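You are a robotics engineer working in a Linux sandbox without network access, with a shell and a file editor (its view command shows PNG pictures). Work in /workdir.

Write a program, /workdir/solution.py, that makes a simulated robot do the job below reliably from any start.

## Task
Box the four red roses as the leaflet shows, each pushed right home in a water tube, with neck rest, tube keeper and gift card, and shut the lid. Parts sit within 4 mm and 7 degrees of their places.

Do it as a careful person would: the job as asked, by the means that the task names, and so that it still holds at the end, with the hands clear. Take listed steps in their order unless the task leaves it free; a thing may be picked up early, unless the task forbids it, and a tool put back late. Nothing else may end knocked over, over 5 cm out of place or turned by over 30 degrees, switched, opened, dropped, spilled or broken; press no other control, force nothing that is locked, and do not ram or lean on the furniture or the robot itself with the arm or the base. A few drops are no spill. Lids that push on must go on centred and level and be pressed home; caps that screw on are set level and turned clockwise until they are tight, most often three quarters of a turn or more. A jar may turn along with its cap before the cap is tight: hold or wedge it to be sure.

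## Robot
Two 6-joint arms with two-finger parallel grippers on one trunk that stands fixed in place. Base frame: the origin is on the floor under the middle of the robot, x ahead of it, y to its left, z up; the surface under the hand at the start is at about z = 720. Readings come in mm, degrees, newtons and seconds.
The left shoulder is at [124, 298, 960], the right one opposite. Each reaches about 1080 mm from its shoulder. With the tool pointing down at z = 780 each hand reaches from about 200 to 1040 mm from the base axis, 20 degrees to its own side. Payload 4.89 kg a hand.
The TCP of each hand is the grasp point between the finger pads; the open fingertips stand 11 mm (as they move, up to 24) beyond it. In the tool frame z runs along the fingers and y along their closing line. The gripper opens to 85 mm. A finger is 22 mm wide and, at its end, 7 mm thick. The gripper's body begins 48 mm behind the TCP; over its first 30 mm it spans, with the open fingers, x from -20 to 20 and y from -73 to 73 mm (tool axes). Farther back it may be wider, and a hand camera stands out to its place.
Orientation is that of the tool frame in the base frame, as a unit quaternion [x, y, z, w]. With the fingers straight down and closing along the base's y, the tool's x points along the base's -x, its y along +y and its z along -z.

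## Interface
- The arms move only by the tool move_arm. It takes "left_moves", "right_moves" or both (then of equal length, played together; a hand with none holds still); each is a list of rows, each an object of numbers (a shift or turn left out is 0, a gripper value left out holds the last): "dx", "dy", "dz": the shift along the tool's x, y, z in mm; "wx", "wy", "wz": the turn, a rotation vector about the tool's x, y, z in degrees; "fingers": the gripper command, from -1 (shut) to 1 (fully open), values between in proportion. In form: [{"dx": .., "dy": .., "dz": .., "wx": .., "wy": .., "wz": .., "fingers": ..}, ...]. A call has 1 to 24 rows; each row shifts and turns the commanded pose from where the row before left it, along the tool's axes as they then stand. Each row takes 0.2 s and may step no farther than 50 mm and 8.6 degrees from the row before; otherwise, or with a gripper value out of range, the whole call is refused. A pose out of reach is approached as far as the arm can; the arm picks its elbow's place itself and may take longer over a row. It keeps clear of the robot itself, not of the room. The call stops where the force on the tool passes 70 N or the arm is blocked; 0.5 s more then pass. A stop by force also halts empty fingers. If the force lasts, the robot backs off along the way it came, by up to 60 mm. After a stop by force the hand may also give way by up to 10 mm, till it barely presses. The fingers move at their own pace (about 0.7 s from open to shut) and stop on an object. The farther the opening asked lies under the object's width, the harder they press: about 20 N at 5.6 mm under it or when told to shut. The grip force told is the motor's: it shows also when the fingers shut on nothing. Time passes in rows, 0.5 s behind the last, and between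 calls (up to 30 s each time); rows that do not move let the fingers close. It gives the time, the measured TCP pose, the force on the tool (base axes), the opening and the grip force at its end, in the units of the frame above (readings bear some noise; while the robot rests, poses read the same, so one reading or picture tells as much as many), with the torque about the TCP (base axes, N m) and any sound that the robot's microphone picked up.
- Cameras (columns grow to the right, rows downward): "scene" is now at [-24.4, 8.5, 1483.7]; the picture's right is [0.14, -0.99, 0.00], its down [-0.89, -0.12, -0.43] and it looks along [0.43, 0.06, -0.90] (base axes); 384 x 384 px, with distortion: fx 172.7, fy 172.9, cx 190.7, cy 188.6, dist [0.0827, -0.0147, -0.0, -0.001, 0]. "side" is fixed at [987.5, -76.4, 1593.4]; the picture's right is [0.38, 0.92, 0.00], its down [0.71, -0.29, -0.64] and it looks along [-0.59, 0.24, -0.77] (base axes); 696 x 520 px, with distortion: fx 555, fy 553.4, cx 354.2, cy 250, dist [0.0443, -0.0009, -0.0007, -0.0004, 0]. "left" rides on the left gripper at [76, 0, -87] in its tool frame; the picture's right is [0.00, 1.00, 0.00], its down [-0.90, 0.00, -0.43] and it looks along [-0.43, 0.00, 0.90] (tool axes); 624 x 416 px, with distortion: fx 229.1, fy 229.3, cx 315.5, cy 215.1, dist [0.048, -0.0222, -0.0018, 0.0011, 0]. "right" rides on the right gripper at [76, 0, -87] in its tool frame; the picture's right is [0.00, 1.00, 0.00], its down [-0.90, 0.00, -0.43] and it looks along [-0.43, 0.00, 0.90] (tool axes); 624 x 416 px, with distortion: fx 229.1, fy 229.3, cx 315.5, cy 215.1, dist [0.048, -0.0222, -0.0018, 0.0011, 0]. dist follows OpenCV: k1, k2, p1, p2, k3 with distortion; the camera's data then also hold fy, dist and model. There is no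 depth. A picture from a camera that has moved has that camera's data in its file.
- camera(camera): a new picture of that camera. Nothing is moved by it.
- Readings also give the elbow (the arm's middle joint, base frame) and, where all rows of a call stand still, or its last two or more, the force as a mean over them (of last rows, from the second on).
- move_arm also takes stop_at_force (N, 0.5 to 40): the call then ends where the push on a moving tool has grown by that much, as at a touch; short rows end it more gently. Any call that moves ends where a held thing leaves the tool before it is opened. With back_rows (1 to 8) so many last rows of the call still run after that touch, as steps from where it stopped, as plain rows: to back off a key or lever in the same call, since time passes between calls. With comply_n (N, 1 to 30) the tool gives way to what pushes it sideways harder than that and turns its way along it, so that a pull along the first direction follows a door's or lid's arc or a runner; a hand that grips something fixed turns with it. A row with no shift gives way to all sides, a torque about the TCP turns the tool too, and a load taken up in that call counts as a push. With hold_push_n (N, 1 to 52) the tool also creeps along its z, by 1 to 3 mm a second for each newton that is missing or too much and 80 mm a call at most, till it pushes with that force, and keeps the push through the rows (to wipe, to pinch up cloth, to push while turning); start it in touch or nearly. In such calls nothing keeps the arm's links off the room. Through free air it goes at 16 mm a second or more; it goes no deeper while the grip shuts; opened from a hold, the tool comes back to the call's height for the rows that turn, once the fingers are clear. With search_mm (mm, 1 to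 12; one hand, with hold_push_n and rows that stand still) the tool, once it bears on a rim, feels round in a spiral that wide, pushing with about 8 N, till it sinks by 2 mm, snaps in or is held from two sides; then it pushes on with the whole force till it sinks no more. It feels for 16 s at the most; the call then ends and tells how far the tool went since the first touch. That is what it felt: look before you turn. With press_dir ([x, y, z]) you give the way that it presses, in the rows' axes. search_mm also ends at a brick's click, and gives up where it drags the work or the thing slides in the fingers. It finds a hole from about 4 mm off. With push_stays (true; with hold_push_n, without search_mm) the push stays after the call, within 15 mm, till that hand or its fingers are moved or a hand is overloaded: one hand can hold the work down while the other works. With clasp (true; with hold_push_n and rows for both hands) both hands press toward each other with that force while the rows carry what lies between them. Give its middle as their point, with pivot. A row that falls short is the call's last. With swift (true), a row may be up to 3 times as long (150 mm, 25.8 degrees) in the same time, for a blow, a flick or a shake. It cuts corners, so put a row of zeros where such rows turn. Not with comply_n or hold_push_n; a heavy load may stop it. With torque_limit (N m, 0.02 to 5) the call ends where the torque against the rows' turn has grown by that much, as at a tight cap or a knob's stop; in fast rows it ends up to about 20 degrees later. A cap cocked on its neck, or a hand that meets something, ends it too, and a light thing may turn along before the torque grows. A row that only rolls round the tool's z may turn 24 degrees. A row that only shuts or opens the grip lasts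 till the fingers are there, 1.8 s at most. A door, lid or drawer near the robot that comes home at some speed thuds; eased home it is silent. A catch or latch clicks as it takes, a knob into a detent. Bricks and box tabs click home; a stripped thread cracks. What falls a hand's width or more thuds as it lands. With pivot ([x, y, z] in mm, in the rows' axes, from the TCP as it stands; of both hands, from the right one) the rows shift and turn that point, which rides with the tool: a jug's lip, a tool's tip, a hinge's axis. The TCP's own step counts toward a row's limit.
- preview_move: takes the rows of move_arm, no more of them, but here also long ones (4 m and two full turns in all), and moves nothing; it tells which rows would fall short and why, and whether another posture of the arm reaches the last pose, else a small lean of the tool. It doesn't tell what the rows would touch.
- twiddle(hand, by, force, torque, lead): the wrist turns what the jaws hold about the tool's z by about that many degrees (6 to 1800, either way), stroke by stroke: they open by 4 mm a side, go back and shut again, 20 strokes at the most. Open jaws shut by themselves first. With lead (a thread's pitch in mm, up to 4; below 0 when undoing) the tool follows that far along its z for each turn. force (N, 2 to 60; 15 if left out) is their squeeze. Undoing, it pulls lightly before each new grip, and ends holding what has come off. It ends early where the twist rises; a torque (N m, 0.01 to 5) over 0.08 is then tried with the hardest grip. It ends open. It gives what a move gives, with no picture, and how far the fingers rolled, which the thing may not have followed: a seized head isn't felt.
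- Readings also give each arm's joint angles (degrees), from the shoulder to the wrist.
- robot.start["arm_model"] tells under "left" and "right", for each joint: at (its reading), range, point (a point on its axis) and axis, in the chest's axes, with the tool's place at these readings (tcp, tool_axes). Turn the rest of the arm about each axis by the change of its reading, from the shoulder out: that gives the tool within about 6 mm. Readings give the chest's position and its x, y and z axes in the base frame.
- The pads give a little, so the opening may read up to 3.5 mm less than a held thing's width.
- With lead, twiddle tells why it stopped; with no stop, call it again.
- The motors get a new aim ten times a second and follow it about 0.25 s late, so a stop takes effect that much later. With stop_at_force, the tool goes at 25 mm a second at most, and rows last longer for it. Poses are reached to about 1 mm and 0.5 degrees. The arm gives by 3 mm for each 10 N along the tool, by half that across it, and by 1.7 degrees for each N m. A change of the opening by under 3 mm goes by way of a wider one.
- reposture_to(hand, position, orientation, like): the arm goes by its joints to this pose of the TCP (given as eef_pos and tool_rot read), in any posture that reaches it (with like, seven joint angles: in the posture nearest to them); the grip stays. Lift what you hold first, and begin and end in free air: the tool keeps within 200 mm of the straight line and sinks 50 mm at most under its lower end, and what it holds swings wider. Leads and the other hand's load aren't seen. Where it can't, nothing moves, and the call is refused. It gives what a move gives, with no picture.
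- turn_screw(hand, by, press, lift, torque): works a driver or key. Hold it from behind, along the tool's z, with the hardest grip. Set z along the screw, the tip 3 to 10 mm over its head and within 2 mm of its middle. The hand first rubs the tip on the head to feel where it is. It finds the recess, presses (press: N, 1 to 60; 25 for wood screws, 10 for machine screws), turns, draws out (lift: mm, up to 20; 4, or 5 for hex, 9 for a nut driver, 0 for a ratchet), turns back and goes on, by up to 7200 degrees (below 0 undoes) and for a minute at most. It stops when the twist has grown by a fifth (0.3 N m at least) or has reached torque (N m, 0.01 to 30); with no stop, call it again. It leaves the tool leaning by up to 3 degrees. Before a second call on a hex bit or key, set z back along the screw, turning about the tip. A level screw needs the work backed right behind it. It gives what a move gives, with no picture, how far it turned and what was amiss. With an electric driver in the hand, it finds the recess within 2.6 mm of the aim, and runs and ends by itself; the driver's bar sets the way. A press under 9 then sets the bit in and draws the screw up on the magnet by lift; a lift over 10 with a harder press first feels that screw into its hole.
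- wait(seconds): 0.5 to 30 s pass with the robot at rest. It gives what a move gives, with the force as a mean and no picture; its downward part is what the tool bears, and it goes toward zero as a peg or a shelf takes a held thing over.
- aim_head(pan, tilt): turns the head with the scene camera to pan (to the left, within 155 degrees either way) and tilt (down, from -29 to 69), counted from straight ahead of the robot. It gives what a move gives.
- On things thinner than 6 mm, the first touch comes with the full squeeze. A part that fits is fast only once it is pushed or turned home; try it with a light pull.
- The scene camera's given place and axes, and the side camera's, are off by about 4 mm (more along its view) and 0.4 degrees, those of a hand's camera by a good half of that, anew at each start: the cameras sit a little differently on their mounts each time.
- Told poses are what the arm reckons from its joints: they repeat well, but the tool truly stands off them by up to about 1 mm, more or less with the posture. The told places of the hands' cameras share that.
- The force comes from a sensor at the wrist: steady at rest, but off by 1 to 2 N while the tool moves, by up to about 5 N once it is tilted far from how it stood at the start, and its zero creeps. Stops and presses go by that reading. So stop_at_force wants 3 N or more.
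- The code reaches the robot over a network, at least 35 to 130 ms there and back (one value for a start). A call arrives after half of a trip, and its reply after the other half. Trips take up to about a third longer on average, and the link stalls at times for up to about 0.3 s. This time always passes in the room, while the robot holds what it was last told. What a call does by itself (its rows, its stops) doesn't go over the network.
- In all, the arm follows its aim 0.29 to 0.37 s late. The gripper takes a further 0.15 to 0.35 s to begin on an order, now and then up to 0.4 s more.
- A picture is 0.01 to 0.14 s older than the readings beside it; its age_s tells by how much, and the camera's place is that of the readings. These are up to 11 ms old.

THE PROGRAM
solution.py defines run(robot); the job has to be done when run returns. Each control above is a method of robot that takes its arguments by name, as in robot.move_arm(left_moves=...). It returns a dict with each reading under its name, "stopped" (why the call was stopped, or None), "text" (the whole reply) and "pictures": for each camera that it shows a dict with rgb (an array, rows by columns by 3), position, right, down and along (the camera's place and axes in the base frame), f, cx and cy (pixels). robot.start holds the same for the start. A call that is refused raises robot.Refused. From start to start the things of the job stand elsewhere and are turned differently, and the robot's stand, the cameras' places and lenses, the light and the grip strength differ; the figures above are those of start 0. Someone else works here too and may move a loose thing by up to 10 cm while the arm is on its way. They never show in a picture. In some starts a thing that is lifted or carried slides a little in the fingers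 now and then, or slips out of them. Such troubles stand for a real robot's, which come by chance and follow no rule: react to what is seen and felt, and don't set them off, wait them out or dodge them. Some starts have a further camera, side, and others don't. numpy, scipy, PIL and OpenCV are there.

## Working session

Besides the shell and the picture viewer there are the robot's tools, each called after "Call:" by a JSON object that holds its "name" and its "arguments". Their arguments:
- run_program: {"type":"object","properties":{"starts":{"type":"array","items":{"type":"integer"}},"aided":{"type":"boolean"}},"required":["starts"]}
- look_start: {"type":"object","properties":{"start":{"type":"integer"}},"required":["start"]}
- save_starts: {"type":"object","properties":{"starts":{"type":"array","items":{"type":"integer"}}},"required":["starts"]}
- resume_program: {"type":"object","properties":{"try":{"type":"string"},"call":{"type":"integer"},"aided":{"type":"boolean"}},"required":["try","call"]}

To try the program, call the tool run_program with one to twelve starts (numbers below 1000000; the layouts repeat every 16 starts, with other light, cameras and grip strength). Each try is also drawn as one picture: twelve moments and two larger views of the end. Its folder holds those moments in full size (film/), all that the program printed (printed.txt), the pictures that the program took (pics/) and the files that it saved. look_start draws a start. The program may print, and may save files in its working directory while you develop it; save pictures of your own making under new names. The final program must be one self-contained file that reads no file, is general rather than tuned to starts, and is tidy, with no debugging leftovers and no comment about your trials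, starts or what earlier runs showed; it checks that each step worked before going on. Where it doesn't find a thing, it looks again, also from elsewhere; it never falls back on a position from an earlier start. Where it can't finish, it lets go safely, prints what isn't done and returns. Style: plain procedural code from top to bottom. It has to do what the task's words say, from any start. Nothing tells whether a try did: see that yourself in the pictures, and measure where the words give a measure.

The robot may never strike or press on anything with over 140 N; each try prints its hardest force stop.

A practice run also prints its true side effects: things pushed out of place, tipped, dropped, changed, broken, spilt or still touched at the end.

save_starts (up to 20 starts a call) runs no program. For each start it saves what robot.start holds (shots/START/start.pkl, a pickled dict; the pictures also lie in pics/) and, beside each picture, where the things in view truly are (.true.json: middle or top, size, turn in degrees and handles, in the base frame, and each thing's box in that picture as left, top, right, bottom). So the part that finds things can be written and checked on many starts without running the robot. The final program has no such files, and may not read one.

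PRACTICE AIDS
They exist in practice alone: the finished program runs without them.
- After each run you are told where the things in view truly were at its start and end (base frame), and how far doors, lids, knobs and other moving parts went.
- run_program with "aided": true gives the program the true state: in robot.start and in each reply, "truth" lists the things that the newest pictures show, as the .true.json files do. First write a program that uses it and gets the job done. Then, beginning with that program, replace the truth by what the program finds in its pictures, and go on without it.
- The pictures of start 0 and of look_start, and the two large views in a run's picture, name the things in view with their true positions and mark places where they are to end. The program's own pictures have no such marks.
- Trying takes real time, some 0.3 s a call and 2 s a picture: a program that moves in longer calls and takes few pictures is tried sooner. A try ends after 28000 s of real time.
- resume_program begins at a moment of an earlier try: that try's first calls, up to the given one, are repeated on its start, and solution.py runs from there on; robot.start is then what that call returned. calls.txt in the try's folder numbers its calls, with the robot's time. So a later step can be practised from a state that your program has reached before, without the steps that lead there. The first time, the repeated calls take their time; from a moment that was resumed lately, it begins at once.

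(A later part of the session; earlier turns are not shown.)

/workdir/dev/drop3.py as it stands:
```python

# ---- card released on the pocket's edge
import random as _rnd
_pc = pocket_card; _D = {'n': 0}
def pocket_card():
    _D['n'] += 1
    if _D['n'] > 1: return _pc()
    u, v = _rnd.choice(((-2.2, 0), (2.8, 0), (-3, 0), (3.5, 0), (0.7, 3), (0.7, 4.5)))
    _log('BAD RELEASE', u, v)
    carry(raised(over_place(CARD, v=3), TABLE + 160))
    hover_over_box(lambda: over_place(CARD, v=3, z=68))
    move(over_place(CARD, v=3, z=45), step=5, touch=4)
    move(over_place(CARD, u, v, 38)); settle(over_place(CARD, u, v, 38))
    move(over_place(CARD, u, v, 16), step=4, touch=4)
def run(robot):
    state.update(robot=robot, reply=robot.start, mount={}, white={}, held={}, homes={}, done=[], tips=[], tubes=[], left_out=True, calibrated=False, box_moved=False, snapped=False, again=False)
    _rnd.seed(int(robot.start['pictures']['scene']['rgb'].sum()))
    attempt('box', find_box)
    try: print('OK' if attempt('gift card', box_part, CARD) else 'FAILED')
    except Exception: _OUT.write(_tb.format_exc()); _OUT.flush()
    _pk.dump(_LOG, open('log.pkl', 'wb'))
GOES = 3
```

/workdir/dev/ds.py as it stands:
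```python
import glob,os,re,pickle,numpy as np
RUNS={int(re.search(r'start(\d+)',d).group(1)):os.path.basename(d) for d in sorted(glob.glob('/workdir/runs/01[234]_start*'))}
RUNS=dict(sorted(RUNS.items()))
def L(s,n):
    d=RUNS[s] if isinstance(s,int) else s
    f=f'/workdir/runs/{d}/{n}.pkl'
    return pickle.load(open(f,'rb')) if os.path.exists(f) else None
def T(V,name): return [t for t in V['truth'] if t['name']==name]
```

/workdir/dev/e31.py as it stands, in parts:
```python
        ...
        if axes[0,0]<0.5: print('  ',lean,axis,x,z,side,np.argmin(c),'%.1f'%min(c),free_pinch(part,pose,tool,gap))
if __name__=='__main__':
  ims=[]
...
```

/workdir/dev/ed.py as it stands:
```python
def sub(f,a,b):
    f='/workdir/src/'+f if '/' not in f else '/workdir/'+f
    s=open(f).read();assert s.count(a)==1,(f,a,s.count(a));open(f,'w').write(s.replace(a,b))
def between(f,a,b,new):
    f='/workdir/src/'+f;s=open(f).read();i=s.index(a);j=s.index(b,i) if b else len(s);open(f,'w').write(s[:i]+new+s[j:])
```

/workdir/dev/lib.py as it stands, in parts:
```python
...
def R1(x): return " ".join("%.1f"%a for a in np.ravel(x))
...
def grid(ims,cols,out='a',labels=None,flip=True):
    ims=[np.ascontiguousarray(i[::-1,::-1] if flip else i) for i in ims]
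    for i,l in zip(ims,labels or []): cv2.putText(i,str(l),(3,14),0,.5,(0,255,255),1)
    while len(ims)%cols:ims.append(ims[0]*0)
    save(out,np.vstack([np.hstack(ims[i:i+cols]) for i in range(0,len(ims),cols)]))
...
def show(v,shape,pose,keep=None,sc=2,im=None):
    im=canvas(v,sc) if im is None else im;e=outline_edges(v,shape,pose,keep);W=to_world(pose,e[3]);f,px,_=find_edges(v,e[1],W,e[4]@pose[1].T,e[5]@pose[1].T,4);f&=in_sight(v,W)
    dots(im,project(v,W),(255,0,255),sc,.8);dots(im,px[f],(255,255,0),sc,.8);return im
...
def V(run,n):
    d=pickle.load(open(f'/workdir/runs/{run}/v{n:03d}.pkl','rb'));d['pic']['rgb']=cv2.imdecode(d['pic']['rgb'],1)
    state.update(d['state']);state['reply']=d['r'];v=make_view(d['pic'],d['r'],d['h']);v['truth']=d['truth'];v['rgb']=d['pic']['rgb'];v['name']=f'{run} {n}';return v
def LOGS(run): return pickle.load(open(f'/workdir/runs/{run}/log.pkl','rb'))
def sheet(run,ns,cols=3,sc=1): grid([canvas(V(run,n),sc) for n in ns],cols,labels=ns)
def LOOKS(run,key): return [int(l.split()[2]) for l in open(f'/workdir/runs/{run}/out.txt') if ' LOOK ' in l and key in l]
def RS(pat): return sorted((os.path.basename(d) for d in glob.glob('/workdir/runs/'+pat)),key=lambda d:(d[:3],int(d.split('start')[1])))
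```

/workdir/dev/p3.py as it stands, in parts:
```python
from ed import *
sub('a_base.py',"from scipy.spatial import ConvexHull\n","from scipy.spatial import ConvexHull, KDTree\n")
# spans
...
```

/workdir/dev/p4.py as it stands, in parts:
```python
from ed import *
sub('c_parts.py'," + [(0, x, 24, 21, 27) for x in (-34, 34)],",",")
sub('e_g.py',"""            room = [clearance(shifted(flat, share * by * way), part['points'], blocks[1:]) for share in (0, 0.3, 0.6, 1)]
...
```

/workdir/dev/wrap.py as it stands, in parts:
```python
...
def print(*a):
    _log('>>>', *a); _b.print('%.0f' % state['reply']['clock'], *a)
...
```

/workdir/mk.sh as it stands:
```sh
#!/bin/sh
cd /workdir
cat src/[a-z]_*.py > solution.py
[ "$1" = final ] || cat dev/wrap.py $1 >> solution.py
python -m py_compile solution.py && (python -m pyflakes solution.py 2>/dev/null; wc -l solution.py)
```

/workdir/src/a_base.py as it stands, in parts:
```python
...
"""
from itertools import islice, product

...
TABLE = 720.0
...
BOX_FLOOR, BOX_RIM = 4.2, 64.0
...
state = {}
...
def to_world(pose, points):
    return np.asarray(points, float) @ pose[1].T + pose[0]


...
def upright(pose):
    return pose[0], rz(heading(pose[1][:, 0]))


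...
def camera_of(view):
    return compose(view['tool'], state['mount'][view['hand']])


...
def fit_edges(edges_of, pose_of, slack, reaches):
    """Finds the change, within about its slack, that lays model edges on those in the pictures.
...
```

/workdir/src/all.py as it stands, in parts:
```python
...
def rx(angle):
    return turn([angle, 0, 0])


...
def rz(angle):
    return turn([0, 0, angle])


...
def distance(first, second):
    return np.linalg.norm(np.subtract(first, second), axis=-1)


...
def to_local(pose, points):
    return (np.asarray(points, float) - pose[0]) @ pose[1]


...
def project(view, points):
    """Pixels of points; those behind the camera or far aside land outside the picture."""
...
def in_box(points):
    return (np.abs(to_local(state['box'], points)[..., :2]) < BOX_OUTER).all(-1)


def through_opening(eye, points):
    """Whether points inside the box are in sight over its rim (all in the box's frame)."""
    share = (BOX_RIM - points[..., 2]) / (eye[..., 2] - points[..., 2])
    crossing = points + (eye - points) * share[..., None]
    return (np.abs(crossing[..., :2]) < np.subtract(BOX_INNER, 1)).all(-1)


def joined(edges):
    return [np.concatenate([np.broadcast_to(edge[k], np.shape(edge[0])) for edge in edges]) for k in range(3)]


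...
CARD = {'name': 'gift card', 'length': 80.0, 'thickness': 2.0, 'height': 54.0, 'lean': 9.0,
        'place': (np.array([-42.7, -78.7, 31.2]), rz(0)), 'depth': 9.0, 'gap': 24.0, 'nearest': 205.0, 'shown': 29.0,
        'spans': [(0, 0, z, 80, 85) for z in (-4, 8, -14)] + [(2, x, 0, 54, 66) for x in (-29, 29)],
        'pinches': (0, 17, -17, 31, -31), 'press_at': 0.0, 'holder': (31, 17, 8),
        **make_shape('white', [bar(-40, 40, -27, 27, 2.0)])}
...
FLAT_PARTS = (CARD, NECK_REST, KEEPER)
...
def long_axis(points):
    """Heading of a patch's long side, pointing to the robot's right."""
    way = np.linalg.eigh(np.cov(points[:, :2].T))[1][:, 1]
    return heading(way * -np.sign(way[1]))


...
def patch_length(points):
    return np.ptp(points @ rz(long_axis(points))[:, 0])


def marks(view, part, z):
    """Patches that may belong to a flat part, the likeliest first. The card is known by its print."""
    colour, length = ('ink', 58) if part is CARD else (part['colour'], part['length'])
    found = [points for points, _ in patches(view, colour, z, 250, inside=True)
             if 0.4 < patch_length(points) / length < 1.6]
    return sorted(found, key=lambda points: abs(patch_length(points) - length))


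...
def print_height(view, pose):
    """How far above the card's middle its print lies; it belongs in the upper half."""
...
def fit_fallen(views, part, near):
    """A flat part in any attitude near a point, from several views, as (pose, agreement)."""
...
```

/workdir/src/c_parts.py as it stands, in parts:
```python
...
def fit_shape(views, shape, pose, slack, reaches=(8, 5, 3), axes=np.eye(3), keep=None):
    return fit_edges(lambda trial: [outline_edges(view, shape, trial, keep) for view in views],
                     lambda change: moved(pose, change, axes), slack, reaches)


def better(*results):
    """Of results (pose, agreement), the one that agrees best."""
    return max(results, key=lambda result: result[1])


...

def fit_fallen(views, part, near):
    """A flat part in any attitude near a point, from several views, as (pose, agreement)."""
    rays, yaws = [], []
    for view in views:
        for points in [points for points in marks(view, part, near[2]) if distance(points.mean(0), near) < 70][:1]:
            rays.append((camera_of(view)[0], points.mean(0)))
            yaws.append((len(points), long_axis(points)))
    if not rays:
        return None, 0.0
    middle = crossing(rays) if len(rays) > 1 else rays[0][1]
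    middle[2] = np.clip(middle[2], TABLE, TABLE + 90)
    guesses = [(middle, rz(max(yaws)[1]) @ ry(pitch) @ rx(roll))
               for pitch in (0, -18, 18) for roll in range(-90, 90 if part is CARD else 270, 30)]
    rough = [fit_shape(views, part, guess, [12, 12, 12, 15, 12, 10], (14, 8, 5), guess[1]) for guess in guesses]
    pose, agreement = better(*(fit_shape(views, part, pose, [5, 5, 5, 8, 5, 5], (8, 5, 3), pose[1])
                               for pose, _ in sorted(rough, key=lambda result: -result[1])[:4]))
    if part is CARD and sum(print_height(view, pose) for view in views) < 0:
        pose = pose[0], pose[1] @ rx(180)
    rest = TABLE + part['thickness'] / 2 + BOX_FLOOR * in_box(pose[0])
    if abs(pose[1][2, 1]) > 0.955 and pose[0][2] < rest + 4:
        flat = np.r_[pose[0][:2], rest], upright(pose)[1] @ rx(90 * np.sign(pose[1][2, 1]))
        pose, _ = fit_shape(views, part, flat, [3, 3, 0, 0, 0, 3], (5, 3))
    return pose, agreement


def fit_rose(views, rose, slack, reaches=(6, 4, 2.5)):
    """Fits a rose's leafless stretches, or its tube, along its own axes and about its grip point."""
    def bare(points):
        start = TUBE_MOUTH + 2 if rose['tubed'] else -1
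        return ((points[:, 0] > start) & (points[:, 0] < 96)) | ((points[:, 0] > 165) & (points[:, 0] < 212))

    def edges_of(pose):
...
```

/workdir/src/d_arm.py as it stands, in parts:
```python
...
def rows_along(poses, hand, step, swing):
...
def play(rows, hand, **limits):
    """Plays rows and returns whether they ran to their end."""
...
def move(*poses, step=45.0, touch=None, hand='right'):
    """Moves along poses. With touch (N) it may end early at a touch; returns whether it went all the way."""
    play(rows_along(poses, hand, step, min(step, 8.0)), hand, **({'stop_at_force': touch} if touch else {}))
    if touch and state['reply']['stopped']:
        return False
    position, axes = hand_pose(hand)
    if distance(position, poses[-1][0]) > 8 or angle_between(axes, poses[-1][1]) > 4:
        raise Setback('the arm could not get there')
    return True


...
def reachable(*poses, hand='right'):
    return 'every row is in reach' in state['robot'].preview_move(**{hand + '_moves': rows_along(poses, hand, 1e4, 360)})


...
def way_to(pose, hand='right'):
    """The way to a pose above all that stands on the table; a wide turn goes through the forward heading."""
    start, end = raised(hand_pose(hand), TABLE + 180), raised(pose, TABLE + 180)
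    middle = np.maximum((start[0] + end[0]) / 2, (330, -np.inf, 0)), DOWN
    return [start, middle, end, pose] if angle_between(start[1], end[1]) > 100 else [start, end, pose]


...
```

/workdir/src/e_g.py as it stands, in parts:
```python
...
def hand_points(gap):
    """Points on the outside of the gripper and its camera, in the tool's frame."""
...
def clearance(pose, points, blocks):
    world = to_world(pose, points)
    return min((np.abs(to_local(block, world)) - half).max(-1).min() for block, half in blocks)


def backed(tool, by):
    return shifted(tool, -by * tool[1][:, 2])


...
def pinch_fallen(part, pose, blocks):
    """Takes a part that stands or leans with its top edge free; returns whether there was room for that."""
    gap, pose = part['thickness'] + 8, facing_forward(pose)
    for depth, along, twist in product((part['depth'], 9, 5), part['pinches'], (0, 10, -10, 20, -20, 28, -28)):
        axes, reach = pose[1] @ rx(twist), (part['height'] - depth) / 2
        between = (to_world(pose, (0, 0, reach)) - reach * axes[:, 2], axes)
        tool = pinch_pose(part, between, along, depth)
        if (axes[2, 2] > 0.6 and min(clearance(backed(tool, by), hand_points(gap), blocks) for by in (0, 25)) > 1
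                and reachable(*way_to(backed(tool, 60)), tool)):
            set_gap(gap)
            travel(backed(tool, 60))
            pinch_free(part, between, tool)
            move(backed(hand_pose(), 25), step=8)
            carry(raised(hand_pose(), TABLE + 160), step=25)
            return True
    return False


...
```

```bash
cd /workdir/dev; cat > t3.py <<'E'
from lib import *
for run in RS('019_*')+RS('020_*')+RS('021_*')+RS('022_*')+RS('023_*')+RS('024_*')+RS('025_*')+RS('026_*')+RS('027_*')+RS('028_*'):
    try: Lg=LOGS(run)
    except Exception: continue
    g=None
    for i,l in enumerate(Lg):
        if 'grip/play' in l[2]: g=l
        if l[6] and 'left the tool' in l[6] and g and 'seat' not in l[2]:
            print(run,'t %.1f'%l[1],'since grip %.1f'%(l[1]-g[1]),'moved',R1(l[3][0]-g[3][0]),l[2][:50],l[6][:20], 'gap',g[4])
Lg=LOGS('028_start0')
for l in Lg[120:131]:
    t=[x for x in (l[5] or []) if x['name']=='gift card']
    print(l[0],l[1],l[2],R1(l[3][0]),R1(l[3][1][:,2]),l[4],(R1(t[0]['centre']),t[0]['yaw'],t[0].get('tilt')) if t else '',(l[6] or '')[:30])
for r in ('028_start5','028_start12'):
  Lg=LOGS(r)
  for l in Lg:
    if 'pinch_free' in l[2]:
        t=[x for x in (l[5] or []) if x['name']=='gift card']
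        print(l[0],l[1],l[2][-30:],R1(l[3][0]),R1(l[3][1][:,2]),l[4],(R1(t[0]['centre']),t[0]['yaw'],t[0].get('tilt')) if t else '',(l[6] or '')[:30])
E
python t3.py
```

```text
020_start3 t 440.9 since grip 2.5 moved 0.1 0.1 30.1 let_go/move/move/play stopped in row 1 (ri gap 6.0
020_start4 t 176.1 since grip 2.3 moved -0.8 0.2 29.4 let_go/move/move/play stopped in row 2 (ri gap 6.0
028_start2 t 246.6 since grip 0.0 moved 0.0 0.0 0.0 take_fallen/hand_over/span_lying/grip/play stopped in row 1 (le gap 84.8
move_arm 198.0 take_fallen/pinch_fallen/move/move/play 295.4 126.6 899.9 0.0 0.2 -1.0 10.6 ('290.0 153.0 760.0', -91.0, 15) 
move_arm 199.3 take_fallen/pinch_fallen/move/move/play 287.8 127.1 857.1 0.0 0.2 -1.0 10.6 ('290.0 153.0 760.0', -91.0, 15) 
move_arm 200.2 take_fallen/pinch_fallen/pinch_free/move/move/play 287.9 134.4 828.1 0.0 0.2 -1.0 10.6 ('290.0 153.0 760.0', -91.0, 15) 
move_arm 202.1 take_fallen/pinch_fallen/pinch_free/move/move/play 288.2 141.6 799.8 0.0 0.2 -1.0 10.6 ('290.0 153.0 760.0', -91.0, 15) 
move_arm 207.8 take_fallen/pinch_fallen/pinch_free/grip/play 287.8 141.5 799.7 0.0 0.2 -1.0 5.0 ('289.0 153.0 760.0', -91.0, 15) 
move_arm 209.0 take_fallen/pinch_fallen/pinch_free/grip/set_gap/play 287.9 141.5 799.7 0.0 0.2 -1.0 14.5 ('290.0 153.0 760.0', -91.0, 15) 
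move_arm 210.7 let_go/move/move/play 287.5 141.0 920.1 0.0 0.2 -1.0 14.5 ('290.0 153.0 760.0', -91.0, 15) 
move_arm 211.6 let_go/move/move/play 287.5 141.1 920.0 0.0 0.2 -1.0 14.5 ('290.0 153.0 760.0', -91.0, 15) 
move_arm 212.5 seat/near_place/inspect/move/move/play 287.5 141.1 920.0 0.0 0.2 -1.0 14.5 ('290.0 153.0 760.0', -91.0, 15) 
move_arm 213.8 seat/near_place/inspect/set_gap/play 287.5 141.1 920.0 0.0 0.2 -1.0 20.5 ('290.0 153.0 760.0', -91.0, 15) 
move_arm 219.3 seat/near_place/inspect/move/move/play 380.5 118.4 900.5 -0.0 0.0 -1.0 20.5 ('290.0 153.0 760.0', -91.0, 15) 
move_arm 175.9 llen/pinch_free/move/move/play 338.2 142.7 835.8 -0.3 -0.2 -0.9 10.5 ('321.0 155.0 760.0', -89.0, 15) 
move_arm 177.0 _fallen/pinch_free/settle/play 337.8 141.4 835.1 -0.3 -0.2 -0.9 10.5 ('321.0 155.0 760.0', -89.0, 15) 
move_arm 178.1 _fallen/pinch_free/settle/play 338.6 141.8 835.1 -0.3 -0.2 -0.9 10.5 ('321.0 155.0 760.0', -89.0, 15) 
move_arm 179.2 _fallen/pinch_free/settle/play 337.4 142.5 836.2 -0.3 -0.2 -0.9 10.5 ('321.0 155.0 760.0', -89.0, 15) 
move_arm 180.4 _fallen/pinch_free/settle/play 337.9 141.4 835.1 -0.3 -0.2 -0.9 10.5 ('321.0 155.0 760.0', -89.0, 15) 
move_arm 182.3 llen/pinch_free/move/move/play 327.8 135.0 808.1 -0.3 -0.2 -0.9 10.5 ('321.0 155.0 760.0', -89.0, 15) 
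move_arm 183.8 ch_fallen/pinch_free/grip/play 328.0 135.1 808.2 -0.3 -0.2 -0.9 3.2 ('318.0 155.0 760.0', -89.0, 17) 
move_arm 185.3 n/pinch_free/grip/set_gap/play 328.0 135.1 808.2 -0.3 -0.2 -0.9 14.0 ('318.0 156.0 760.0', -89.0, 16) 
move_arm 185.9 llen/pinch_free/move/move/play 350.7 113.2 827.1 -0.5 0.2 -0.9 10.0 ('330.0 115.0 761.0', -94.0, 15) 
move_arm 188.0 llen/pinch_free/move/move/play 337.7 119.7 800.7 -0.5 0.2 -0.9 10.5 ('330.0 115.0 761.0', -94.0, 15) 
move_arm 189.6 ch_fallen/pinch_free/grip/play 337.1 119.9 801.3 -0.5 0.2 -0.9 7.2 ('329.0 114.0 761.0', -94.0, 15) 
move_arm 191.2 n/pinch_free/grip/set_gap/play 337.4 120.0 800.7 -0.5 0.2 -0.9 14.5 ('329.0 115.0 761.0', -94.0, 15) 
move_arm 252.1 llen/pinch_free/move/move/play 326.5 95.2 828.9 0.0 0.3 -1.0 10.5 ('329.0 115.0 761.0', -94.0, 15) 
move_arm 253.3 _fallen/pinch_free/settle/play 326.4 95.3 830.1 0.0 0.3 -1.0 10.5 ('329.0 115.0 761.0', -94.0, 15) 
move_arm 254.4 _fallen/pinch_free/settle/play 327.4 95.3 829.9 0.0 0.3 -1.0 10.5 ('329.0 115.0 761.0', -94.0, 15) 
move_arm 255.6 _fallen/pinch_free/settle/play 326.8 96.4 829.2 0.0 0.2 -1.0 10.5 ('329.0 115.0 761.0', -94.0, 15) 
move_arm 256.8 _fallen/pinch_free/settle/play 326.5 95.0 829.3 0.0 0.3 -1.0 10.5 ('329.0 115.0 761.0', -94.0, 15) 
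move_arm 258.8 llen/pinch_free/move/move/play 328.2 103.3 800.8 0.0 0.3 -1.0 10.5 ('329.0 115.0 761.0', -94.0, 15) 
move_arm 264.6 ch_fallen/pinch_free/grip/play 327.9 103.2 800.7 0.0 0.3 -1.0 4.8 ('330.0 114.0 761.0', -94.0, 15) 
move_arm 266.1 n/pinch_free/grip/set_gap/play 327.9 103.2 800.7 0.0 0.3 -1.0 14.0 ('331.0 114.0 761.0', -94.0, 15) 
```

```bash
cd /workdir/dev; cat > t3.py <<'E'
from lib import *
for run in RS('019_*')+RS('020_*')+RS('021_*')+RS('022_*')+RS('023_*')+RS('024_*')+RS('025_*')+RS('026_*')+RS('027_*')+RS('028_*'):
    try: Lg=LOGS(run)
    except Exception: continue
    g=None
    for i,l in enumerate(Lg):
        if 'grip/play' in l[2] and 'span' not in l[2]: g=l if l[4]>0.6 else None
        if 'set_gap' in l[2] and not 'play/set_gap' in l[2]: g=None
        if g and l[4]<0.6:
            print(run,'t %.1f'%l[1],'since grip %.1f'%(l[1]-g[1]),'moved',R1(l[3][0]-g[3][0]),l[2][:50],(l[6] or '')[:60], 'gap',g[4]);g=None
E
python t3.py; grep -l "slipped out" ../runs/*/out.txt | wc -l;  grep "slipped out" ../runs/0{19,20,21,24,27}*/out.txt
```

```text
020_start3 t 440.0 since grip 1.6 moved 0.2 0.1 30.1 take_rose/move/move/play  gap 6.0
020_start4 t 175.3 since grip 1.5 moved -0.6 0.4 29.5 take_rose/move/move/play  gap 6.0
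024_start31 t 612.8 since grip 1.5 moved -0.3 0.2 30.3 take_rose/move/move/play  gap 6.1
027_start41 t 495.6 since grip 1.6 moved -0.4 0.1 24.5 take_part/move/move/play  gap 5.9
35
../runs/020_start3/out.txt: 440.0 >>> rose 4: it slipped out of the fingers.
../runs/020_start4/out.txt: 175.3 >>> rose 1: it slipped out of the fingers.
../runs/021_start0/out.txt:  72.8 setback it slipped out of the fingers
../runs/021_start0/out.txt: 153.2 setback it slipped out of the fingers
../runs/021_start0/out.txt: 187.2 setback it slipped out of the fingers
../runs/021_start1/out.txt:  58.7 setback it slipped out of the fingers
../runs/021_start1/out.txt: 131.8 setback it slipped out of the fingers
../runs/021_start1/out.txt: 170.6 setback it slipped out of the fingers
../runs/021_start12/out.txt:  54.5 setback it slipped out of the fingers
../runs/021_start12/out.txt: 121.2 setback it slipped out of the fingers
../runs/021_start12/out.txt: 158.1 setback it slipped out of the fingers
../runs/021_start13/out.txt:  56.2 setback it slipped out of the fingers
../runs/021_start13/out.txt:  96.0 setback it slipped out of the fingers
../runs/021_start13/out.txt: 130.7 setback it slipped out of the fingers
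../runs/021_start2/out.txt:  56.7 setback it slipped out of the fingers
../runs/021_start2/out.txt:  94.9 setback it slipped out of the fingers
../runs/021_start2/out.txt: 129.6 setback it slipped out of the fingers
../runs/021_start3/out.txt:  53.2 setback it slipped out of the fingers
../runs/021_start3/out.txt:  91.3 setback it slipped out of the fingers
../runs/021_start4/out.txt:  50.5 setback it slipped out of the fingers
../runs/021_start4/out.txt:  82.8 setback it slipped out of the fingers
../runs/021_start4/out.txt: 122.4 setback it slipped out of the fingers
../runs/021_start5/out.txt:  53.5 setback it slipped out of the fingers
../runs/021_start5/out.txt:  92.0 setback it slipped out of the fingers
../runs/021_start5/out.txt: 130.5 setback it slipped out of the fingers
../runs/021_start7/out.txt:  53.0 setback it slipped out of the fingers
../runs/021_start7/out.txt: 100.4 setback it slipped out of the fingers
../runs/021_start7/out.txt: 139.3 setback it slipped out of the fingers
../runs/021_start9/out.txt:  57.2 setback it slipped out of the fingers
../runs/021_start9/out.txt:  96.1 setback it slipped out of the fingers
../runs/021_start9/out.txt: 134.2 setback it slipped out of the fingers
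../runs/024_start31/out.txt: 614.1 >>> rose 4: it slipped out of the fingers.
../runs/027_start41/out.txt: 497.0 >>> tube keeper: it slipped out of the fingers.
```

```bash
cd /workdir/dev; cat > ff.py <<'E'
from lib import *
import sys
from multiprocessing import Pool
def cases():
    for run in RS('022_*')+RS('023_*')+RS('025_*')+RS('026_*')+RS('028_*'):
        looks=[];name=None
        for l in open(f'/workdir/runs/{run}/out.txt'):
            w=l.split()
            if len(w)<3: continue
            if w[1]=='=====': name=' '.join(w[2:])
            if w[1]=='LOOK': looks.append(int(w[2]))
            if w[1]=='FALLEN' and int(w[2])>0 and 'err' in l and abs(float(w[w.index('err')+1]))+abs(float(w[w.index('err')+2]))<60: yield run,name,looks[-int(w[2]):]
def one(c):
    run,name,ns=c;part=[p for p in FLAT_PARTS if p['name']==name][0]
    vs=[V(run,n) for n in ns];t=[x for v in vs for x in (v['truth'] or []) if x['name']==name]
    if not t: return None
    t=t[-1];p,q=fit_fallen(vs,part,np.r_[t['centre'][:2],750]+(5,-5,0))
    if p is None: return run,name,ns,0,99,99,False
    tilt=np.degrees(np.arccos(np.clip(p[1][2,2],-1,1)))
    return run,name,ns,round(q,2),round(float(distance(p[0],t['centre'])),1),round(min(abs(tilt-t['tilt']),abs(180-tilt-t['tilt']))),bool(in_box(np.array(t['centre'])))
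if __name__=='__main__':
    R=[r for r in Pool(8).map(one,list(cases())) if r]
    print(len(R),'good',sum(r[3]>0.55 and r[4]<4 and r[5]<8 for r in R))
    for r in R:
        if not(r[3]>0.55 and r[4]<4 and r[5]<8): print(r)
E
nproc; time python ff.py
```

```text
2
Still running in the background as job /tmp/bash_jobs.1000/9cb7035236ed (pid 8323).
```

```bash
cat /tmp/bash_jobs.1000/9cb7035236ed/stdout /tmp/bash_jobs.1000/9cb7035236ed/stderr
```

```text
2
121 good 113
('025_start13', 'neck rest', [23, 24, 25], np.float64(0.61), 22.3, 2, False)
('025_start13', 'neck rest', [30, 31, 32], np.float64(0.66), 18.8, 5, False)
('028_start2', 'gift card', [14, 15, 16], np.float64(0.62), 9.9, 27, True)
('028_start2', 'gift card', [17, 18, 19], np.float64(0.57), 10.4, 28, True)
('028_start2', 'gift card', [20, 21, 22], np.float64(0.55), 9.7, 30, True)
('028_start2', 'gift card', [23], np.float64(0.61), 5.8, 0, True)
('028_start2', 'gift card', [27, 28, 29], np.float64(0.57), 11.0, 28, True)
('028_start2', 'gift card', [30, 31, 32], np.float64(0.55), 12.3, 19, True)

real	11m22.590s
user	22m17.651s
sys	0m2.300s
```

```bash
cd /workdir/dev; cat > t1.py <<'E'
from lib import *
run='028_start2'
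ims=[]
for n in (14,15,16,31):
    v=V(run,n);t=[x for x in v['truth'] if x['name']=='gift card'][0];p=(np.array(t['centre'],float),rz(t['yaw'])@rx(90))
    im=show(v,CARD,p,sc=3);c=project(v,p[0]).astype(int)*3;im=np.pad(im,((300,300),(300,300),(0,0)));ims.append(im[c[1]+100:c[1]+500,c[0]+50:c[0]+550])
    m=marks(v,CARD,725.2)
    print([ (R1(to_local(p,x.mean(0))),round(long_axis(x)-t['yaw'],1),round(patch_length(x))) for x in m if distance(x.mean(0),p[0])<70], print_height(v,p))
grid(ims,2)
E
python t1.py
```

```text
[('-1.1 0.2 -6.3', np.float64(-3.0), 60), ('-0.0 0.2 -0.8', np.float64(-0.4), 81)] -5.847239894421034
[('-0.0 0.2 -6.2', np.float64(-2.7), 59), ('-25.1 0.2 -22.1', np.float64(13.3), 38), ('18.0 0.2 4.3', np.float64(36.2), 92)] -5.86940588690051
[('-1.3 0.2 -6.6', np.float64(-2.7), 60)] -6.299779766974709
[('-0.6 0.2 -6.3', np.float64(-3.1), 59), ('6.2 0.2 1.6', np.float64(8.7), 86)] -5.761428544260833
```

View /workdir/pics/a.png

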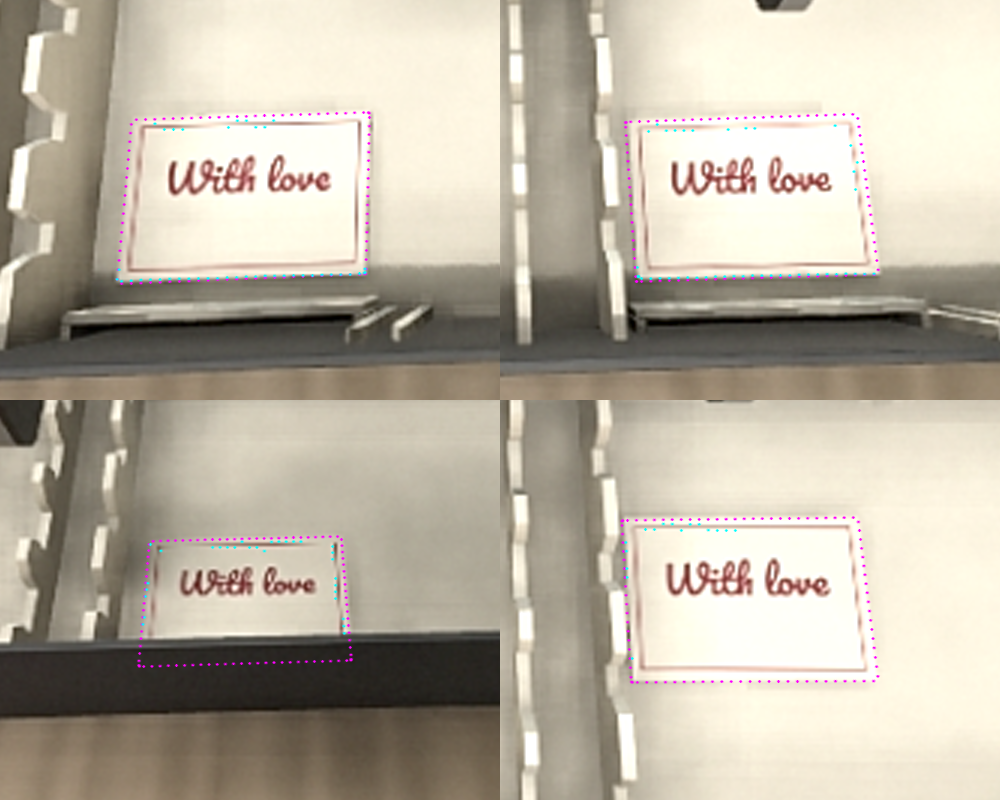

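```bash
cd /workdir/dev; cat > e1.py <<'E'
from ed import *
sub('c_parts.py','''def fit_fallen(views, part, near):''','''def fit_print(views, near, yaw):
    """A card that lies on the box's light floor, where only its printed border shows."""
    def edges_of(pose):
        return [(view, 'bright', False, *(column[through_opening(
            to_local(state['box'], camera_of(view)[0]), to_local(state['box'], to_world(pose, border[0])))]
            for column in border)) for view in views]

    border = joined([([(x, 1, side * 22.5) for x in range(-32, 33, 4)], (1, 0, 0), (0, 0, -side)) for side in (1, -1)]
                    + [([(side * 35.5, 1, z) for z in range(-20, 21, 4)], (0, 0, 1), (-side, 0, 0)) for side in (1, -1)])
    guesses = [(np.r_[near[:2], TABLE + BOX_FLOOR + 1] + rz(yaw) @ (0, aside, 0), rz(yaw) @ rx(90)) for aside in (-6, 6)]
    return better(*(fit_edges(edges_of, partial(moved, guess), [4, 4, 0, 0, 0, 4], (6, 4, 2.5)) for guess in guesses))


def fit_fallen(views, part, near):''')
sub('a_base.py','from itertools import','from functools import partial\nfrom itertools import')
sub('c_parts.py','''    if part is CARD and sum(print_height(view, pose) for view in views) < 0:
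        pose = pose[0], pose[1] @ rx(180)
    rest = TABLE + part['thickness'] / 2 + BOX_FLOOR * in_box(pose[0])
    if abs(pose[1][2, 1]) > 0.955 and pose[0][2] < rest + 4:
        flat = np.r_[pose[0][:2], rest], upright(pose)[1] @ rx(90 * np.sign(pose[1][2, 1]))
        pose, _ = fit_shape(views, part, flat, [3, 3, 0, 0, 0, 3], (5, 3))
    return pose, agreement
''','''    rest = TABLE + part['thickness'] / 2 + BOX_FLOOR * in_box(pose[0])
    if abs(pose[1][2, 1]) > 0.955 and pose[0][2] < rest + 4:
        flat = np.r_[pose[0][:2], rest], upright(pose)[1] @ rx(90 * np.sign(pose[1][2, 1]))
        pose, _ = fit_shape(views, part, flat, [3, 3, 0, 0, 0, 3], (5, 3))
    if part is CARD:
        eye, point = rays[0]
        on_floor = eye + (point - eye) * (TABLE + BOX_FLOOR - eye[2]) / (point[2] - eye[2])
        if in_box(on_floor):
            pose, agreement = better((pose, agreement), fit_print(views, on_floor, max(yaws)[1]))
        if sum(print_height(view, pose) for view in views) < 0:
            pose = pose[0], pose[1] @ rx(180)
    return pose, agreement
''')
sub('e_g.py','''        if (axes[2, 2] > 0.6 and min(clearance(backed(tool, by), hand_points(gap), blocks) for by in (0, 25)) > 1
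                and reachable(*way_to(backed(tool, 60)), tool)):''','''        if (axes[2, 2] > 0.6 and all(clearance(backed(tool, by), hand_points(opening), blocks) > 1
                                     for by, opening in ((25, gap), (0, gap), (0, gap - 4), (0, gap - 8)))
                and reachable(*way_to(backed(tool, 60)), tool)):''')
sub('d_arm.py','''    play(rows_along(poses, hand, step, min(step, 8.0)), hand, **({'stop_at_force': touch} if touch else {}))
''','''    limits = {'stop_at_force': touch} if touch else {}
    play(rows_along(poses, hand, step, min(step, 8.0)), hand, **limits)
    if len(poses) == 1 and 'left the tool' in (state['reply']['stopped'] or ''):
        # The fingers are empty and have only come off something that they bore on.
        play(rows_along(poses, hand, step, min(step, 8.0)), hand, **limits)
''')
E
python e1.py; cat > t1.py <<'E'
from ff import *
for ns in ([14,15,16],[17,18,19],[23],[30,31,32]):
    print(one(('028_start2','gift card',ns)))
vs=[V('028_start2',n) for n in (14,15,16)];t=[x for x in vs[0]['truth'] if x['name']=='gift card'][0]
p,q=fit_fallen(vs,CARD,np.array(t['centre'],float));print(p,q,t)
E
time python t1.py
```

```text
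('028_start2', 'gift card', [14, 15, 16], np.float64(0.98), 0.7, 0, True)
('028_start2', 'gift card', [17, 18, 19], np.float64(0.98), 0.5, 0, True)
('028_start2', 'gift card', [23], np.float64(0.95), 1.1, 0, True)
('028_start2', 'gift card', [30, 31, 32], np.float64(0.98), 0.4, 0, True)
(array([488.49,  52.51, 725.2 ]), array([[ 0.03, -0.  ,  1.  ],
       [-1.  , -0.  ,  0.03],
       [ 0.  , -1.  , -0.  ]])) 0.9797297297297297 {'name': 'gift card', 'centre': [488.0, 53.0, 725.0], 'size': [80.0, 2.0, 54.0], 'yaw': -88.0, 'tilt': 90, 'foot_top_z': [724.0, 726.0]}
real	0m29.670s
user	0m29.773s
sys	0m0.092s
```

```bash
cd /workdir; ./mk.sh dev/drop3.py
```

```text
1712 solution.py
```

Call:
{"name": "run_program", "arguments": {"starts": [0,1,2,5,12,7], "aided": true}}

```text
start 0: the program ran to its end; ended at 394 s after 311 calls; force stops 0; side effects: none; picture: runs/029_start0/film.png
truly, at the start (base frame, mm): long rose box middle [368.0, 111.0, 752.0], turned -91.0 degrees; neck rest middle [187.0, 182.0, 745.0], turned -99.0 degrees; tube keeper middle [222.0, 177.0, 753.0], turned -99.0 degrees; gift card middle [182.0, 23.0, 753.0], turned -81.0 degrees; water tube middle [264.0, 358.0, 766.0], turned -83.0 degrees; water tube middle [310.0, 363.0, 766.0], turned -83.0 degrees; water tube middle [356.0, 368.0, 766.0], turned -83.0 degrees; water tube middle [401.0, 373.0, 766.0], turned -83.0 degrees; long red rose middle [332.0, -114.0, 733.0], turned 0.0 degrees; short red rose middle [297.0, -157.0, 734.0], turned 0.0 degrees; long red rose middle [332.0, -200.0, 733.0], turned 0.0 degrees; short red rose middle [297.0, -243.0, 734.0], turned 0.0 degrees; rose box leaflet middle [638.0, 80.0, 853.0], turned -95.0 degrees;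 rose box lid middle [486.0, 109.0, 863.0], turned to 112.0 degrees (shut 0.0, open 112.0); tube rack middle [333.0, 366.0, 738.0], turned -83.0 degrees
truly, at the end (base frame, mm): long rose box middle [368.0, 111.0, 752.0], turned -91.0 degrees; neck rest middle [187.0, 182.0, 745.0], turned -99.0 degrees; tube keeper middle [223.0, 177.0, 753.0], turned -99.0 degrees; gift card middle [293.0, 153.0, 760.0], turned -93.0 degrees; water tube middle [264.0, 358.0, 766.0], turned -83.0 degrees; water tube middle [310.0, 363.0, 766.0], turned -83.0 degrees; water tube middle [356.0, 368.0, 766.0], turned -83.0 degrees; water tube middle [401.0, 373.0, 766.0], turned -83.0 degrees; long red rose middle [332.0, -114.0, 733.0], turned 0.0 degrees; short red rose middle [297.0, -157.0, 734.0], turned 0.0 degrees; long red rose middle [332.0, -200.0, 733.0], turned 0.0 degrees; short red rose middle [297.0, -243.0, 734.0], turned 0.0 degrees; tube rack middle [333.0, 366.0, 738.0], turned -83.0 degrees; slotted block middle [205.0, 180.0, 729.0], turned -99.0 degrees; rose box lid middle [486.0, 109.0, 863.0], turned to 112.0 degrees (shut 0.0, open 112.0)
truly, parts that move: rose box lid turns from 0 (shut) to 112 (open) degrees: 112 at the start, 112 to 112 on the way, 112 at the end
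130 gift card: it does not sit in its place.
268 gift card: it is not in sight.
392 gift card: it is not in sight.
394 FAILED

start 1: the program ran to its end; ended at 202 s after 135 calls; force stops 0; side effects: none; picture: runs/029_start1/film.png
truly, at the start (base frame, mm): long rose box middle [374.0, -19.0, 752.0], turned -91.0 degrees; neck rest middle [205.0, 29.0, 745.0], turned -78.0 degrees; tube keeper middle [240.0, 37.0, 753.0], turned -78.0 degrees; gift card middle [225.0, -107.0, 753.0], turned -112.0 degrees; water tube middle [257.0, 213.0, 766.0], turned -85.0 degrees; water tube middle [303.0, 217.0, 766.0], turned -85.0 degrees; water tube middle [349.0, 221.0, 766.0], turned -85.0 degrees; water tube middle [395.0, 225.0, 766.0], turned -85.0 degrees; long red rose middle [332.0, -264.0, 733.0], turned 0.0 degrees; short red rose middle [297.0, -307.0, 734.0], turned 0.0 degrees; long red rose middle [332.0, -350.0, 733.0], turned 0.0 degrees; short red rose middle [297.0, -393.0, 734.0], turned 0.0 degrees; rose box lid middle [491.0, -21.0, 863.0], turned to 112.0 degrees (shut 0.0, open 112.0); rose box leaflet middle [627.0, -139.0, 853.0], turned -88.0 degrees; tube rack middle [326.0, 219.0, 738.0], turned -85.0 degrees; satin reel middle [818.0, 115.0, 733.0], turned -180.0 degrees
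truly, at the end (base frame, mm): long rose box middle [374.0, -19.0, 752.0], turned -91.0 degrees; neck rest middle [205.0, 29.0, 745.0], turned -78.0 degrees; tube keeper middle [240.0, 37.0, 753.0], turned -78.0 degrees; gift card middle [297.0, 24.0, 751.0], turned -91.0 degrees; water tube middle [257.0, 213.0, 766.0], turned -85.0 degrees; water tube middle [303.0, 217.0, 766.0], turned -85.0 degrees; water tube middle [349.0, 221.0, 766.0], turned -85.0 degrees; water tube middle [395.0, 225.0, 766.0], turned -85.0 degrees; long red rose middle [332.0, -264.0, 733.0], turned 0.0 degrees; short red rose middle [297.0, -307.0, 734.0], turned 0.0 degrees; long red rose middle [332.0, -350.0, 733.0], turned 0.0 degrees; short red rose middle [297.0, -393.0, 734.0], turned 0.0 degrees; rose box lid middle [491.0, -21.0, 863.0], turned to 112.0 degrees (shut 0.0, open 112.0); slotted block middle [223.0, 33.0, 729.0], turned -78.0 degrees; card holder middle [228.0, -108.0, 728.0], turned -111.0 degrees; tube rack middle [326.0, 219.0, 738.0], turned -85.0 degrees
truly, parts that move: rose box lid turns from 0 (shut) to 112 (open) degrees: 112 at the start, 112 to 112 on the way, 112 at the end
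112 gift card: it does not sit in its place.
202 OK

start 2: the program ran to its end; ended at 407 s after 281 calls; force stops 0; side effects: none; picture: runs/029_start2/film.png
truly, at the start (base frame, mm): long rose box middle [528.0, 11.0, 752.0], turned -88.0 degrees; neck rest middle [324.0, 166.0, 745.0], turned -101.0 degrees; tube keeper middle [359.0, 159.0, 753.0], turned -101.0 degrees; gift card middle [318.0, -49.0, 753.0], turned -96.0 degrees; water tube middle [443.0, 270.0, 766.0], turned -98.0 degrees; water tube middle [488.0, 264.0, 766.0], turned -98.0 degrees; water tube middle [534.0, 257.0, 766.0], turned -98.0 degrees; water tube middle [580.0, 251.0, 766.0], turned -98.0 degrees; long red rose middle [482.0, -214.0, 733.0], turned 0.0 degrees; short red rose middle [447.0, -257.0, 734.0], turned 0.0 degrees; long red rose middle [482.0, -300.0, 733.0], turned 0.0 degrees; short red rose middle [446.0, -343.0, 734.0], turned 0.0 degrees; tube rack middle [511.0, 260.0, 738.0], turned -98.0 degrees; rose box lid middle [646.0, 15.0, 863.0], turned to 112.0 degrees (shut 0.0, open 112.0); rose box leaflet middle [793.0, -121.0, 853.0], turned -92.0 degrees; slotted block middle [341.0, 163.0, 729.0], turned -101.0 degrees
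truly, at the end (base frame, mm): long rose box middle [528.0, 11.0, 752.0], turned -88.0 degrees; neck rest middle [324.0, 166.0, 745.0], turned -101.0 degrees; tube keeper middle [359.0, 159.0, 753.0], turned -101.0 degrees; gift card middle [506.0, 52.0, 725.0], turned -87.0 degrees; water tube middle [443.0, 270.0, 766.0], turned -98.0 degrees; water tube middle [488.0, 264.0, 766.0], turned -98.0 degrees; water tube middle [534.0, 257.0, 766.0], turned -98.0 degrees; water tube middle [580.0, 251.0, 766.0], turned -98.0 degrees; long red rose middle [482.0, -214.0, 733.0], turned 0.0 degrees; short red rose middle [447.0, -257.0, 734.0], turned 0.0 degrees; long red rose middle [482.0, -300.0, 733.0], turned 0.0 degrees; short red rose middle [446.0, -343.0, 734.0], turned 0.0 degrees; rose box lid middle [646.0, 15.0, 863.0], turned to 112.0 degrees (shut 0.0, open 112.0); tube rack middle [511.0, 260.0, 738.0], turned -98.0 degrees; slotted block middle [341.0, 163.0, 729.0], turned -101.0 degrees; card holder middle [321.0, -50.0, 728.0], turned -96.0 degrees
truly, parts that move: rose box lid turns from 0 (shut) to 112 (open) degrees: 112 at the start, 112 to 112 on the way, 112 at the end
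87 gift card: it does not sit in its place.
224 gift card: the fingers did not close on it.
403 gift card: the fingers did not close on it.
407 FAILED

start 5: the program ran to its end; ended at 220 s after 143 calls; force stops 0; side effects: none; picture: runs/029_start5/film.png
truly, at the start (base frame, mm): long rose box middle [401.0, 111.0, 752.0], turned -90.0 degrees; neck rest middle [235.0, 224.0, 745.0], turned -87.0 degrees; tube keeper middle [271.0, 225.0, 753.0], turned -87.0 degrees; gift card middle [241.0, -31.0, 753.0], turned -97.0 degrees; water tube middle [328.0, 352.0, 766.0], turned -88.0 degrees; water tube middle [374.0, 354.0, 766.0], turned -88.0 degrees; water tube middle [420.0, 355.0, 766.0], turned -88.0 degrees; water tube middle [466.0, 357.0, 766.0], turned -88.0 degrees; long red rose middle [382.0, -114.0, 733.0], turned 0.0 degrees; short red rose middle [347.0, -157.0, 734.0], turned 0.0 degrees; long red rose middle [382.0, -200.0, 733.0], turned 0.0 degrees; short red rose middle [347.0, -243.0, 734.0], turned 0.0 degrees; rose box leaflet middle [616.0, 180.0, 853.0], turned -91.0 degrees; rose box lid middle [518.0, 112.0, 863.0], turned to 112.0 degrees (shut 0.0, open 112.0); tube rack middle [397.0, 355.0, 738.0], turned -88.0 degrees; satin reel middle [880.0, 355.0, 733.0], turned 180.0 degrees
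truly, at the end (base frame, mm): long rose box middle [401.0, 111.0, 752.0], turned -90.0 degrees; neck rest middle [235.0, 224.0, 745.0], turned -87.0 degrees; tube keeper middle [271.0, 225.0, 753.0], turned -87.0 degrees; gift card middle [322.0, 152.0, 751.0], turned -90.0 degrees; water tube middle [328.0, 352.0, 766.0], turned -88.0 degrees; water tube middle [374.0, 354.0, 766.0], turned -88.0 degrees; water tube middle [420.0, 355.0, 766.0], turned -88.0 degrees; water tube middle [466.0, 357.0, 766.0], turned -88.0 degrees; long red rose middle [382.0, -114.0, 733.0], turned 0.0 degrees; short red rose middle [347.0, -157.0, 734.0], turned 0.0 degrees; long red rose middle [382.0, -200.0, 733.0], turned 0.0 degrees; short red rose middle [347.0, -243.0, 734.0], turned 0.0 degrees; rose box lid middle [518.0, 112.0, 863.0], turned to 112.0 degrees (shut 0.0, open 112.0); rose box leaflet middle [616.0, 180.0, 853.0], turned -91.0 degrees; slotted block middle [253.0, 224.0, 729.0], turned -87.0 degrees; card holder middle [244.0, -32.0, 728.0], turned -96.0 degrees
truly, parts that move: rose box lid turns from 0 (shut) to 112 (open) degrees: 112 at the start, 112 to 112 on the way, 112 at the end
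116 gift card: it does not sit in its place.
220 OK

start 12: the program ran to its end; ended at 344 s after 217 calls; force stops 0; side effects: none; picture: runs/029_start12/film.png
truly, at the start (base frame, mm): long rose box middle [405.0, 67.0, 752.0], turned -94.0 degrees; neck rest middle [208.0, 168.0, 745.0], turned -94.0 degrees; tube keeper middle [243.0, 165.0, 753.0], turned -94.0 degrees; gift card middle [243.0, -12.0, 753.0], turned -122.0 degrees; water tube middle [299.0, 307.0, 766.0], turned -89.0 degrees; water tube middle [345.0, 308.0, 766.0], turned -89.0 degrees; water tube middle [391.0, 309.0, 766.0], turned -89.0 degrees; water tube middle [437.0, 309.0, 766.0], turned -89.0 degrees; long red rose middle [382.0, -164.0, 733.0], turned 0.0 degrees; short red rose middle [347.0, -207.0, 734.0], turned 0.0 degrees; long red rose middle [382.0, -250.0, 733.0], turned 0.0 degrees; short red rose middle [347.0, -293.0, 734.0], turned 0.0 degrees; rose box lid middle [522.0, 59.0, 863.0], turned to 112.0 degrees (shut 0.0, open 112.0); rose box leaflet middle [705.0, 74.0, 853.0], turned -95.0 degrees; tube rack middle [368.0, 308.0, 738.0], turned -89.0 degrees; satin reel middle [868.0, 125.0, 733.0], turned 180.0 degrees
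truly, at the end (base frame, mm): long rose box middle [403.0, 67.0, 752.0], turned -94.0 degrees; neck rest middle [208.0, 168.0, 745.0], turned -94.0 degrees; tube keeper middle [243.0, 165.0, 753.0], turned -94.0 degrees; gift card middle [328.0, 114.0, 751.0], turned -94.0 degrees; water tube middle [299.0, 307.0, 766.0], turned -89.0 degrees; water tube middle [345.0, 308.0, 766.0], turned -89.0 degrees; water tube middle [391.0, 309.0, 766.0], turned -89.0 degrees; water tube middle [437.0, 309.0, 766.0], turned -89.0 degrees; long red rose middle [382.0, -164.0, 733.0], turned 0.0 degrees; short red rose middle [347.0, -207.0, 734.0], turned 0.0 degrees; long red rose middle [382.0, -250.0, 733.0], turned 0.0 degrees; short red rose middle [347.0, -293.0, 734.0], turned 0.0 degrees; rose box lid middle [521.0, 60.0, 863.0], turned to 112.0 degrees (shut 0.0, open 112.0); card holder middle [246.0, -14.0, 728.0], turned -122.0 degrees; slotted block middle [225.0, 166.0, 729.0], turned -94.0 degrees; tube rack middle [368.0, 308.0, 738.0], turned -89.0 degrees
truly, parts that move: rose box lid turns from 0 (shut) to 112 (open) degrees: 112 at the start, 112 to 112 on the way, 112 at the end
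120 gift card: it does not sit in its place.
255 gift card: it does not sit in its place.
344 OK

start 7: the program ran to its end; ended at 210 s after 135 calls; force stops 0; side effects: none; picture: runs/029_start7/film.png
truly, at the start (base frame, mm): long rose box middle [461.0, 58.0, 752.0], turned -90.0 degrees; neck rest middle [273.0, 115.0, 745.0], turned -95.0 degrees; tube keeper middle [308.0, 112.0, 753.0], turned -95.0 degrees; gift card middle [303.0, -31.0, 753.0], turned -105.0 degrees; water tube middle [361.0, 304.0, 766.0], turned -85.0 degrees; water tube middle [407.0, 307.0, 766.0], turned -85.0 degrees; water tube middle [453.0, 311.0, 766.0], turned -85.0 degrees; water tube middle [499.0, 314.0, 766.0], turned -85.0 degrees; long red rose middle [382.0, -164.0, 733.0], turned 0.0 degrees; short red rose middle [347.0, -207.0, 734.0], turned 0.0 degrees; long red rose middle [382.0, -250.0, 733.0], turned 0.0 degrees; short red rose middle [347.0, -293.0, 734.0], turned 0.0 degrees; satin reel middle [880.0, 305.0, 733.0], turned 180.0 degrees; rose box lid middle [578.0, 59.0, 863.0], turned to 112.0 degrees (shut 0.0, open 112.0); satin reel middle [868.0, 215.0, 733.0], turned 180.0 degrees; rose box leaflet middle [706.0, 70.0, 853.0], turned -86.0 degrees
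truly, at the end (base frame, mm): long rose box middle [461.0, 59.0, 752.0], turned -90.0 degrees; neck rest middle [273.0, 115.0, 745.0], turned -95.0 degrees; tube keeper middle [308.0, 112.0, 753.0], turned -95.0 degrees; gift card middle [383.0, 100.0, 751.0], turned -90.0 degrees; water tube middle [361.0, 304.0, 766.0], turned -85.0 degrees; water tube middle [407.0, 307.0, 766.0], turned -85.0 degrees; water tube middle [453.0, 311.0, 766.0], turned -85.0 degrees; water tube middle [499.0, 314.0, 766.0], turned -85.0 degrees; long red rose middle [382.0, -164.0, 733.0], turned 0.0 degrees; short red rose middle [347.0, -207.0, 734.0], turned 0.0 degrees; long red rose middle [382.0, -250.0, 733.0], turned 0.0 degrees; short red rose middle [347.0, -293.0, 734.0], turned 0.0 degrees; rose box lid middle [578.0, 59.0, 863.0], turned to 112.0 degrees (shut 0.0, open 112.0); slotted block middle [290.0, 114.0, 729.0], turned -95.0 degrees; rose box leaflet middle [706.0, 70.0, 853.0], turned -86.0 degrees; card holder middle [306.0, -31.0, 728.0], turned -105.0 degrees
truly, parts that move: rose box lid turns from 0 (shut) to 112 (open) degrees: 112 at the start, 112 to 112 on the way, 112 at the end
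108 gift card: it does not sit in its place.
210 OK
```

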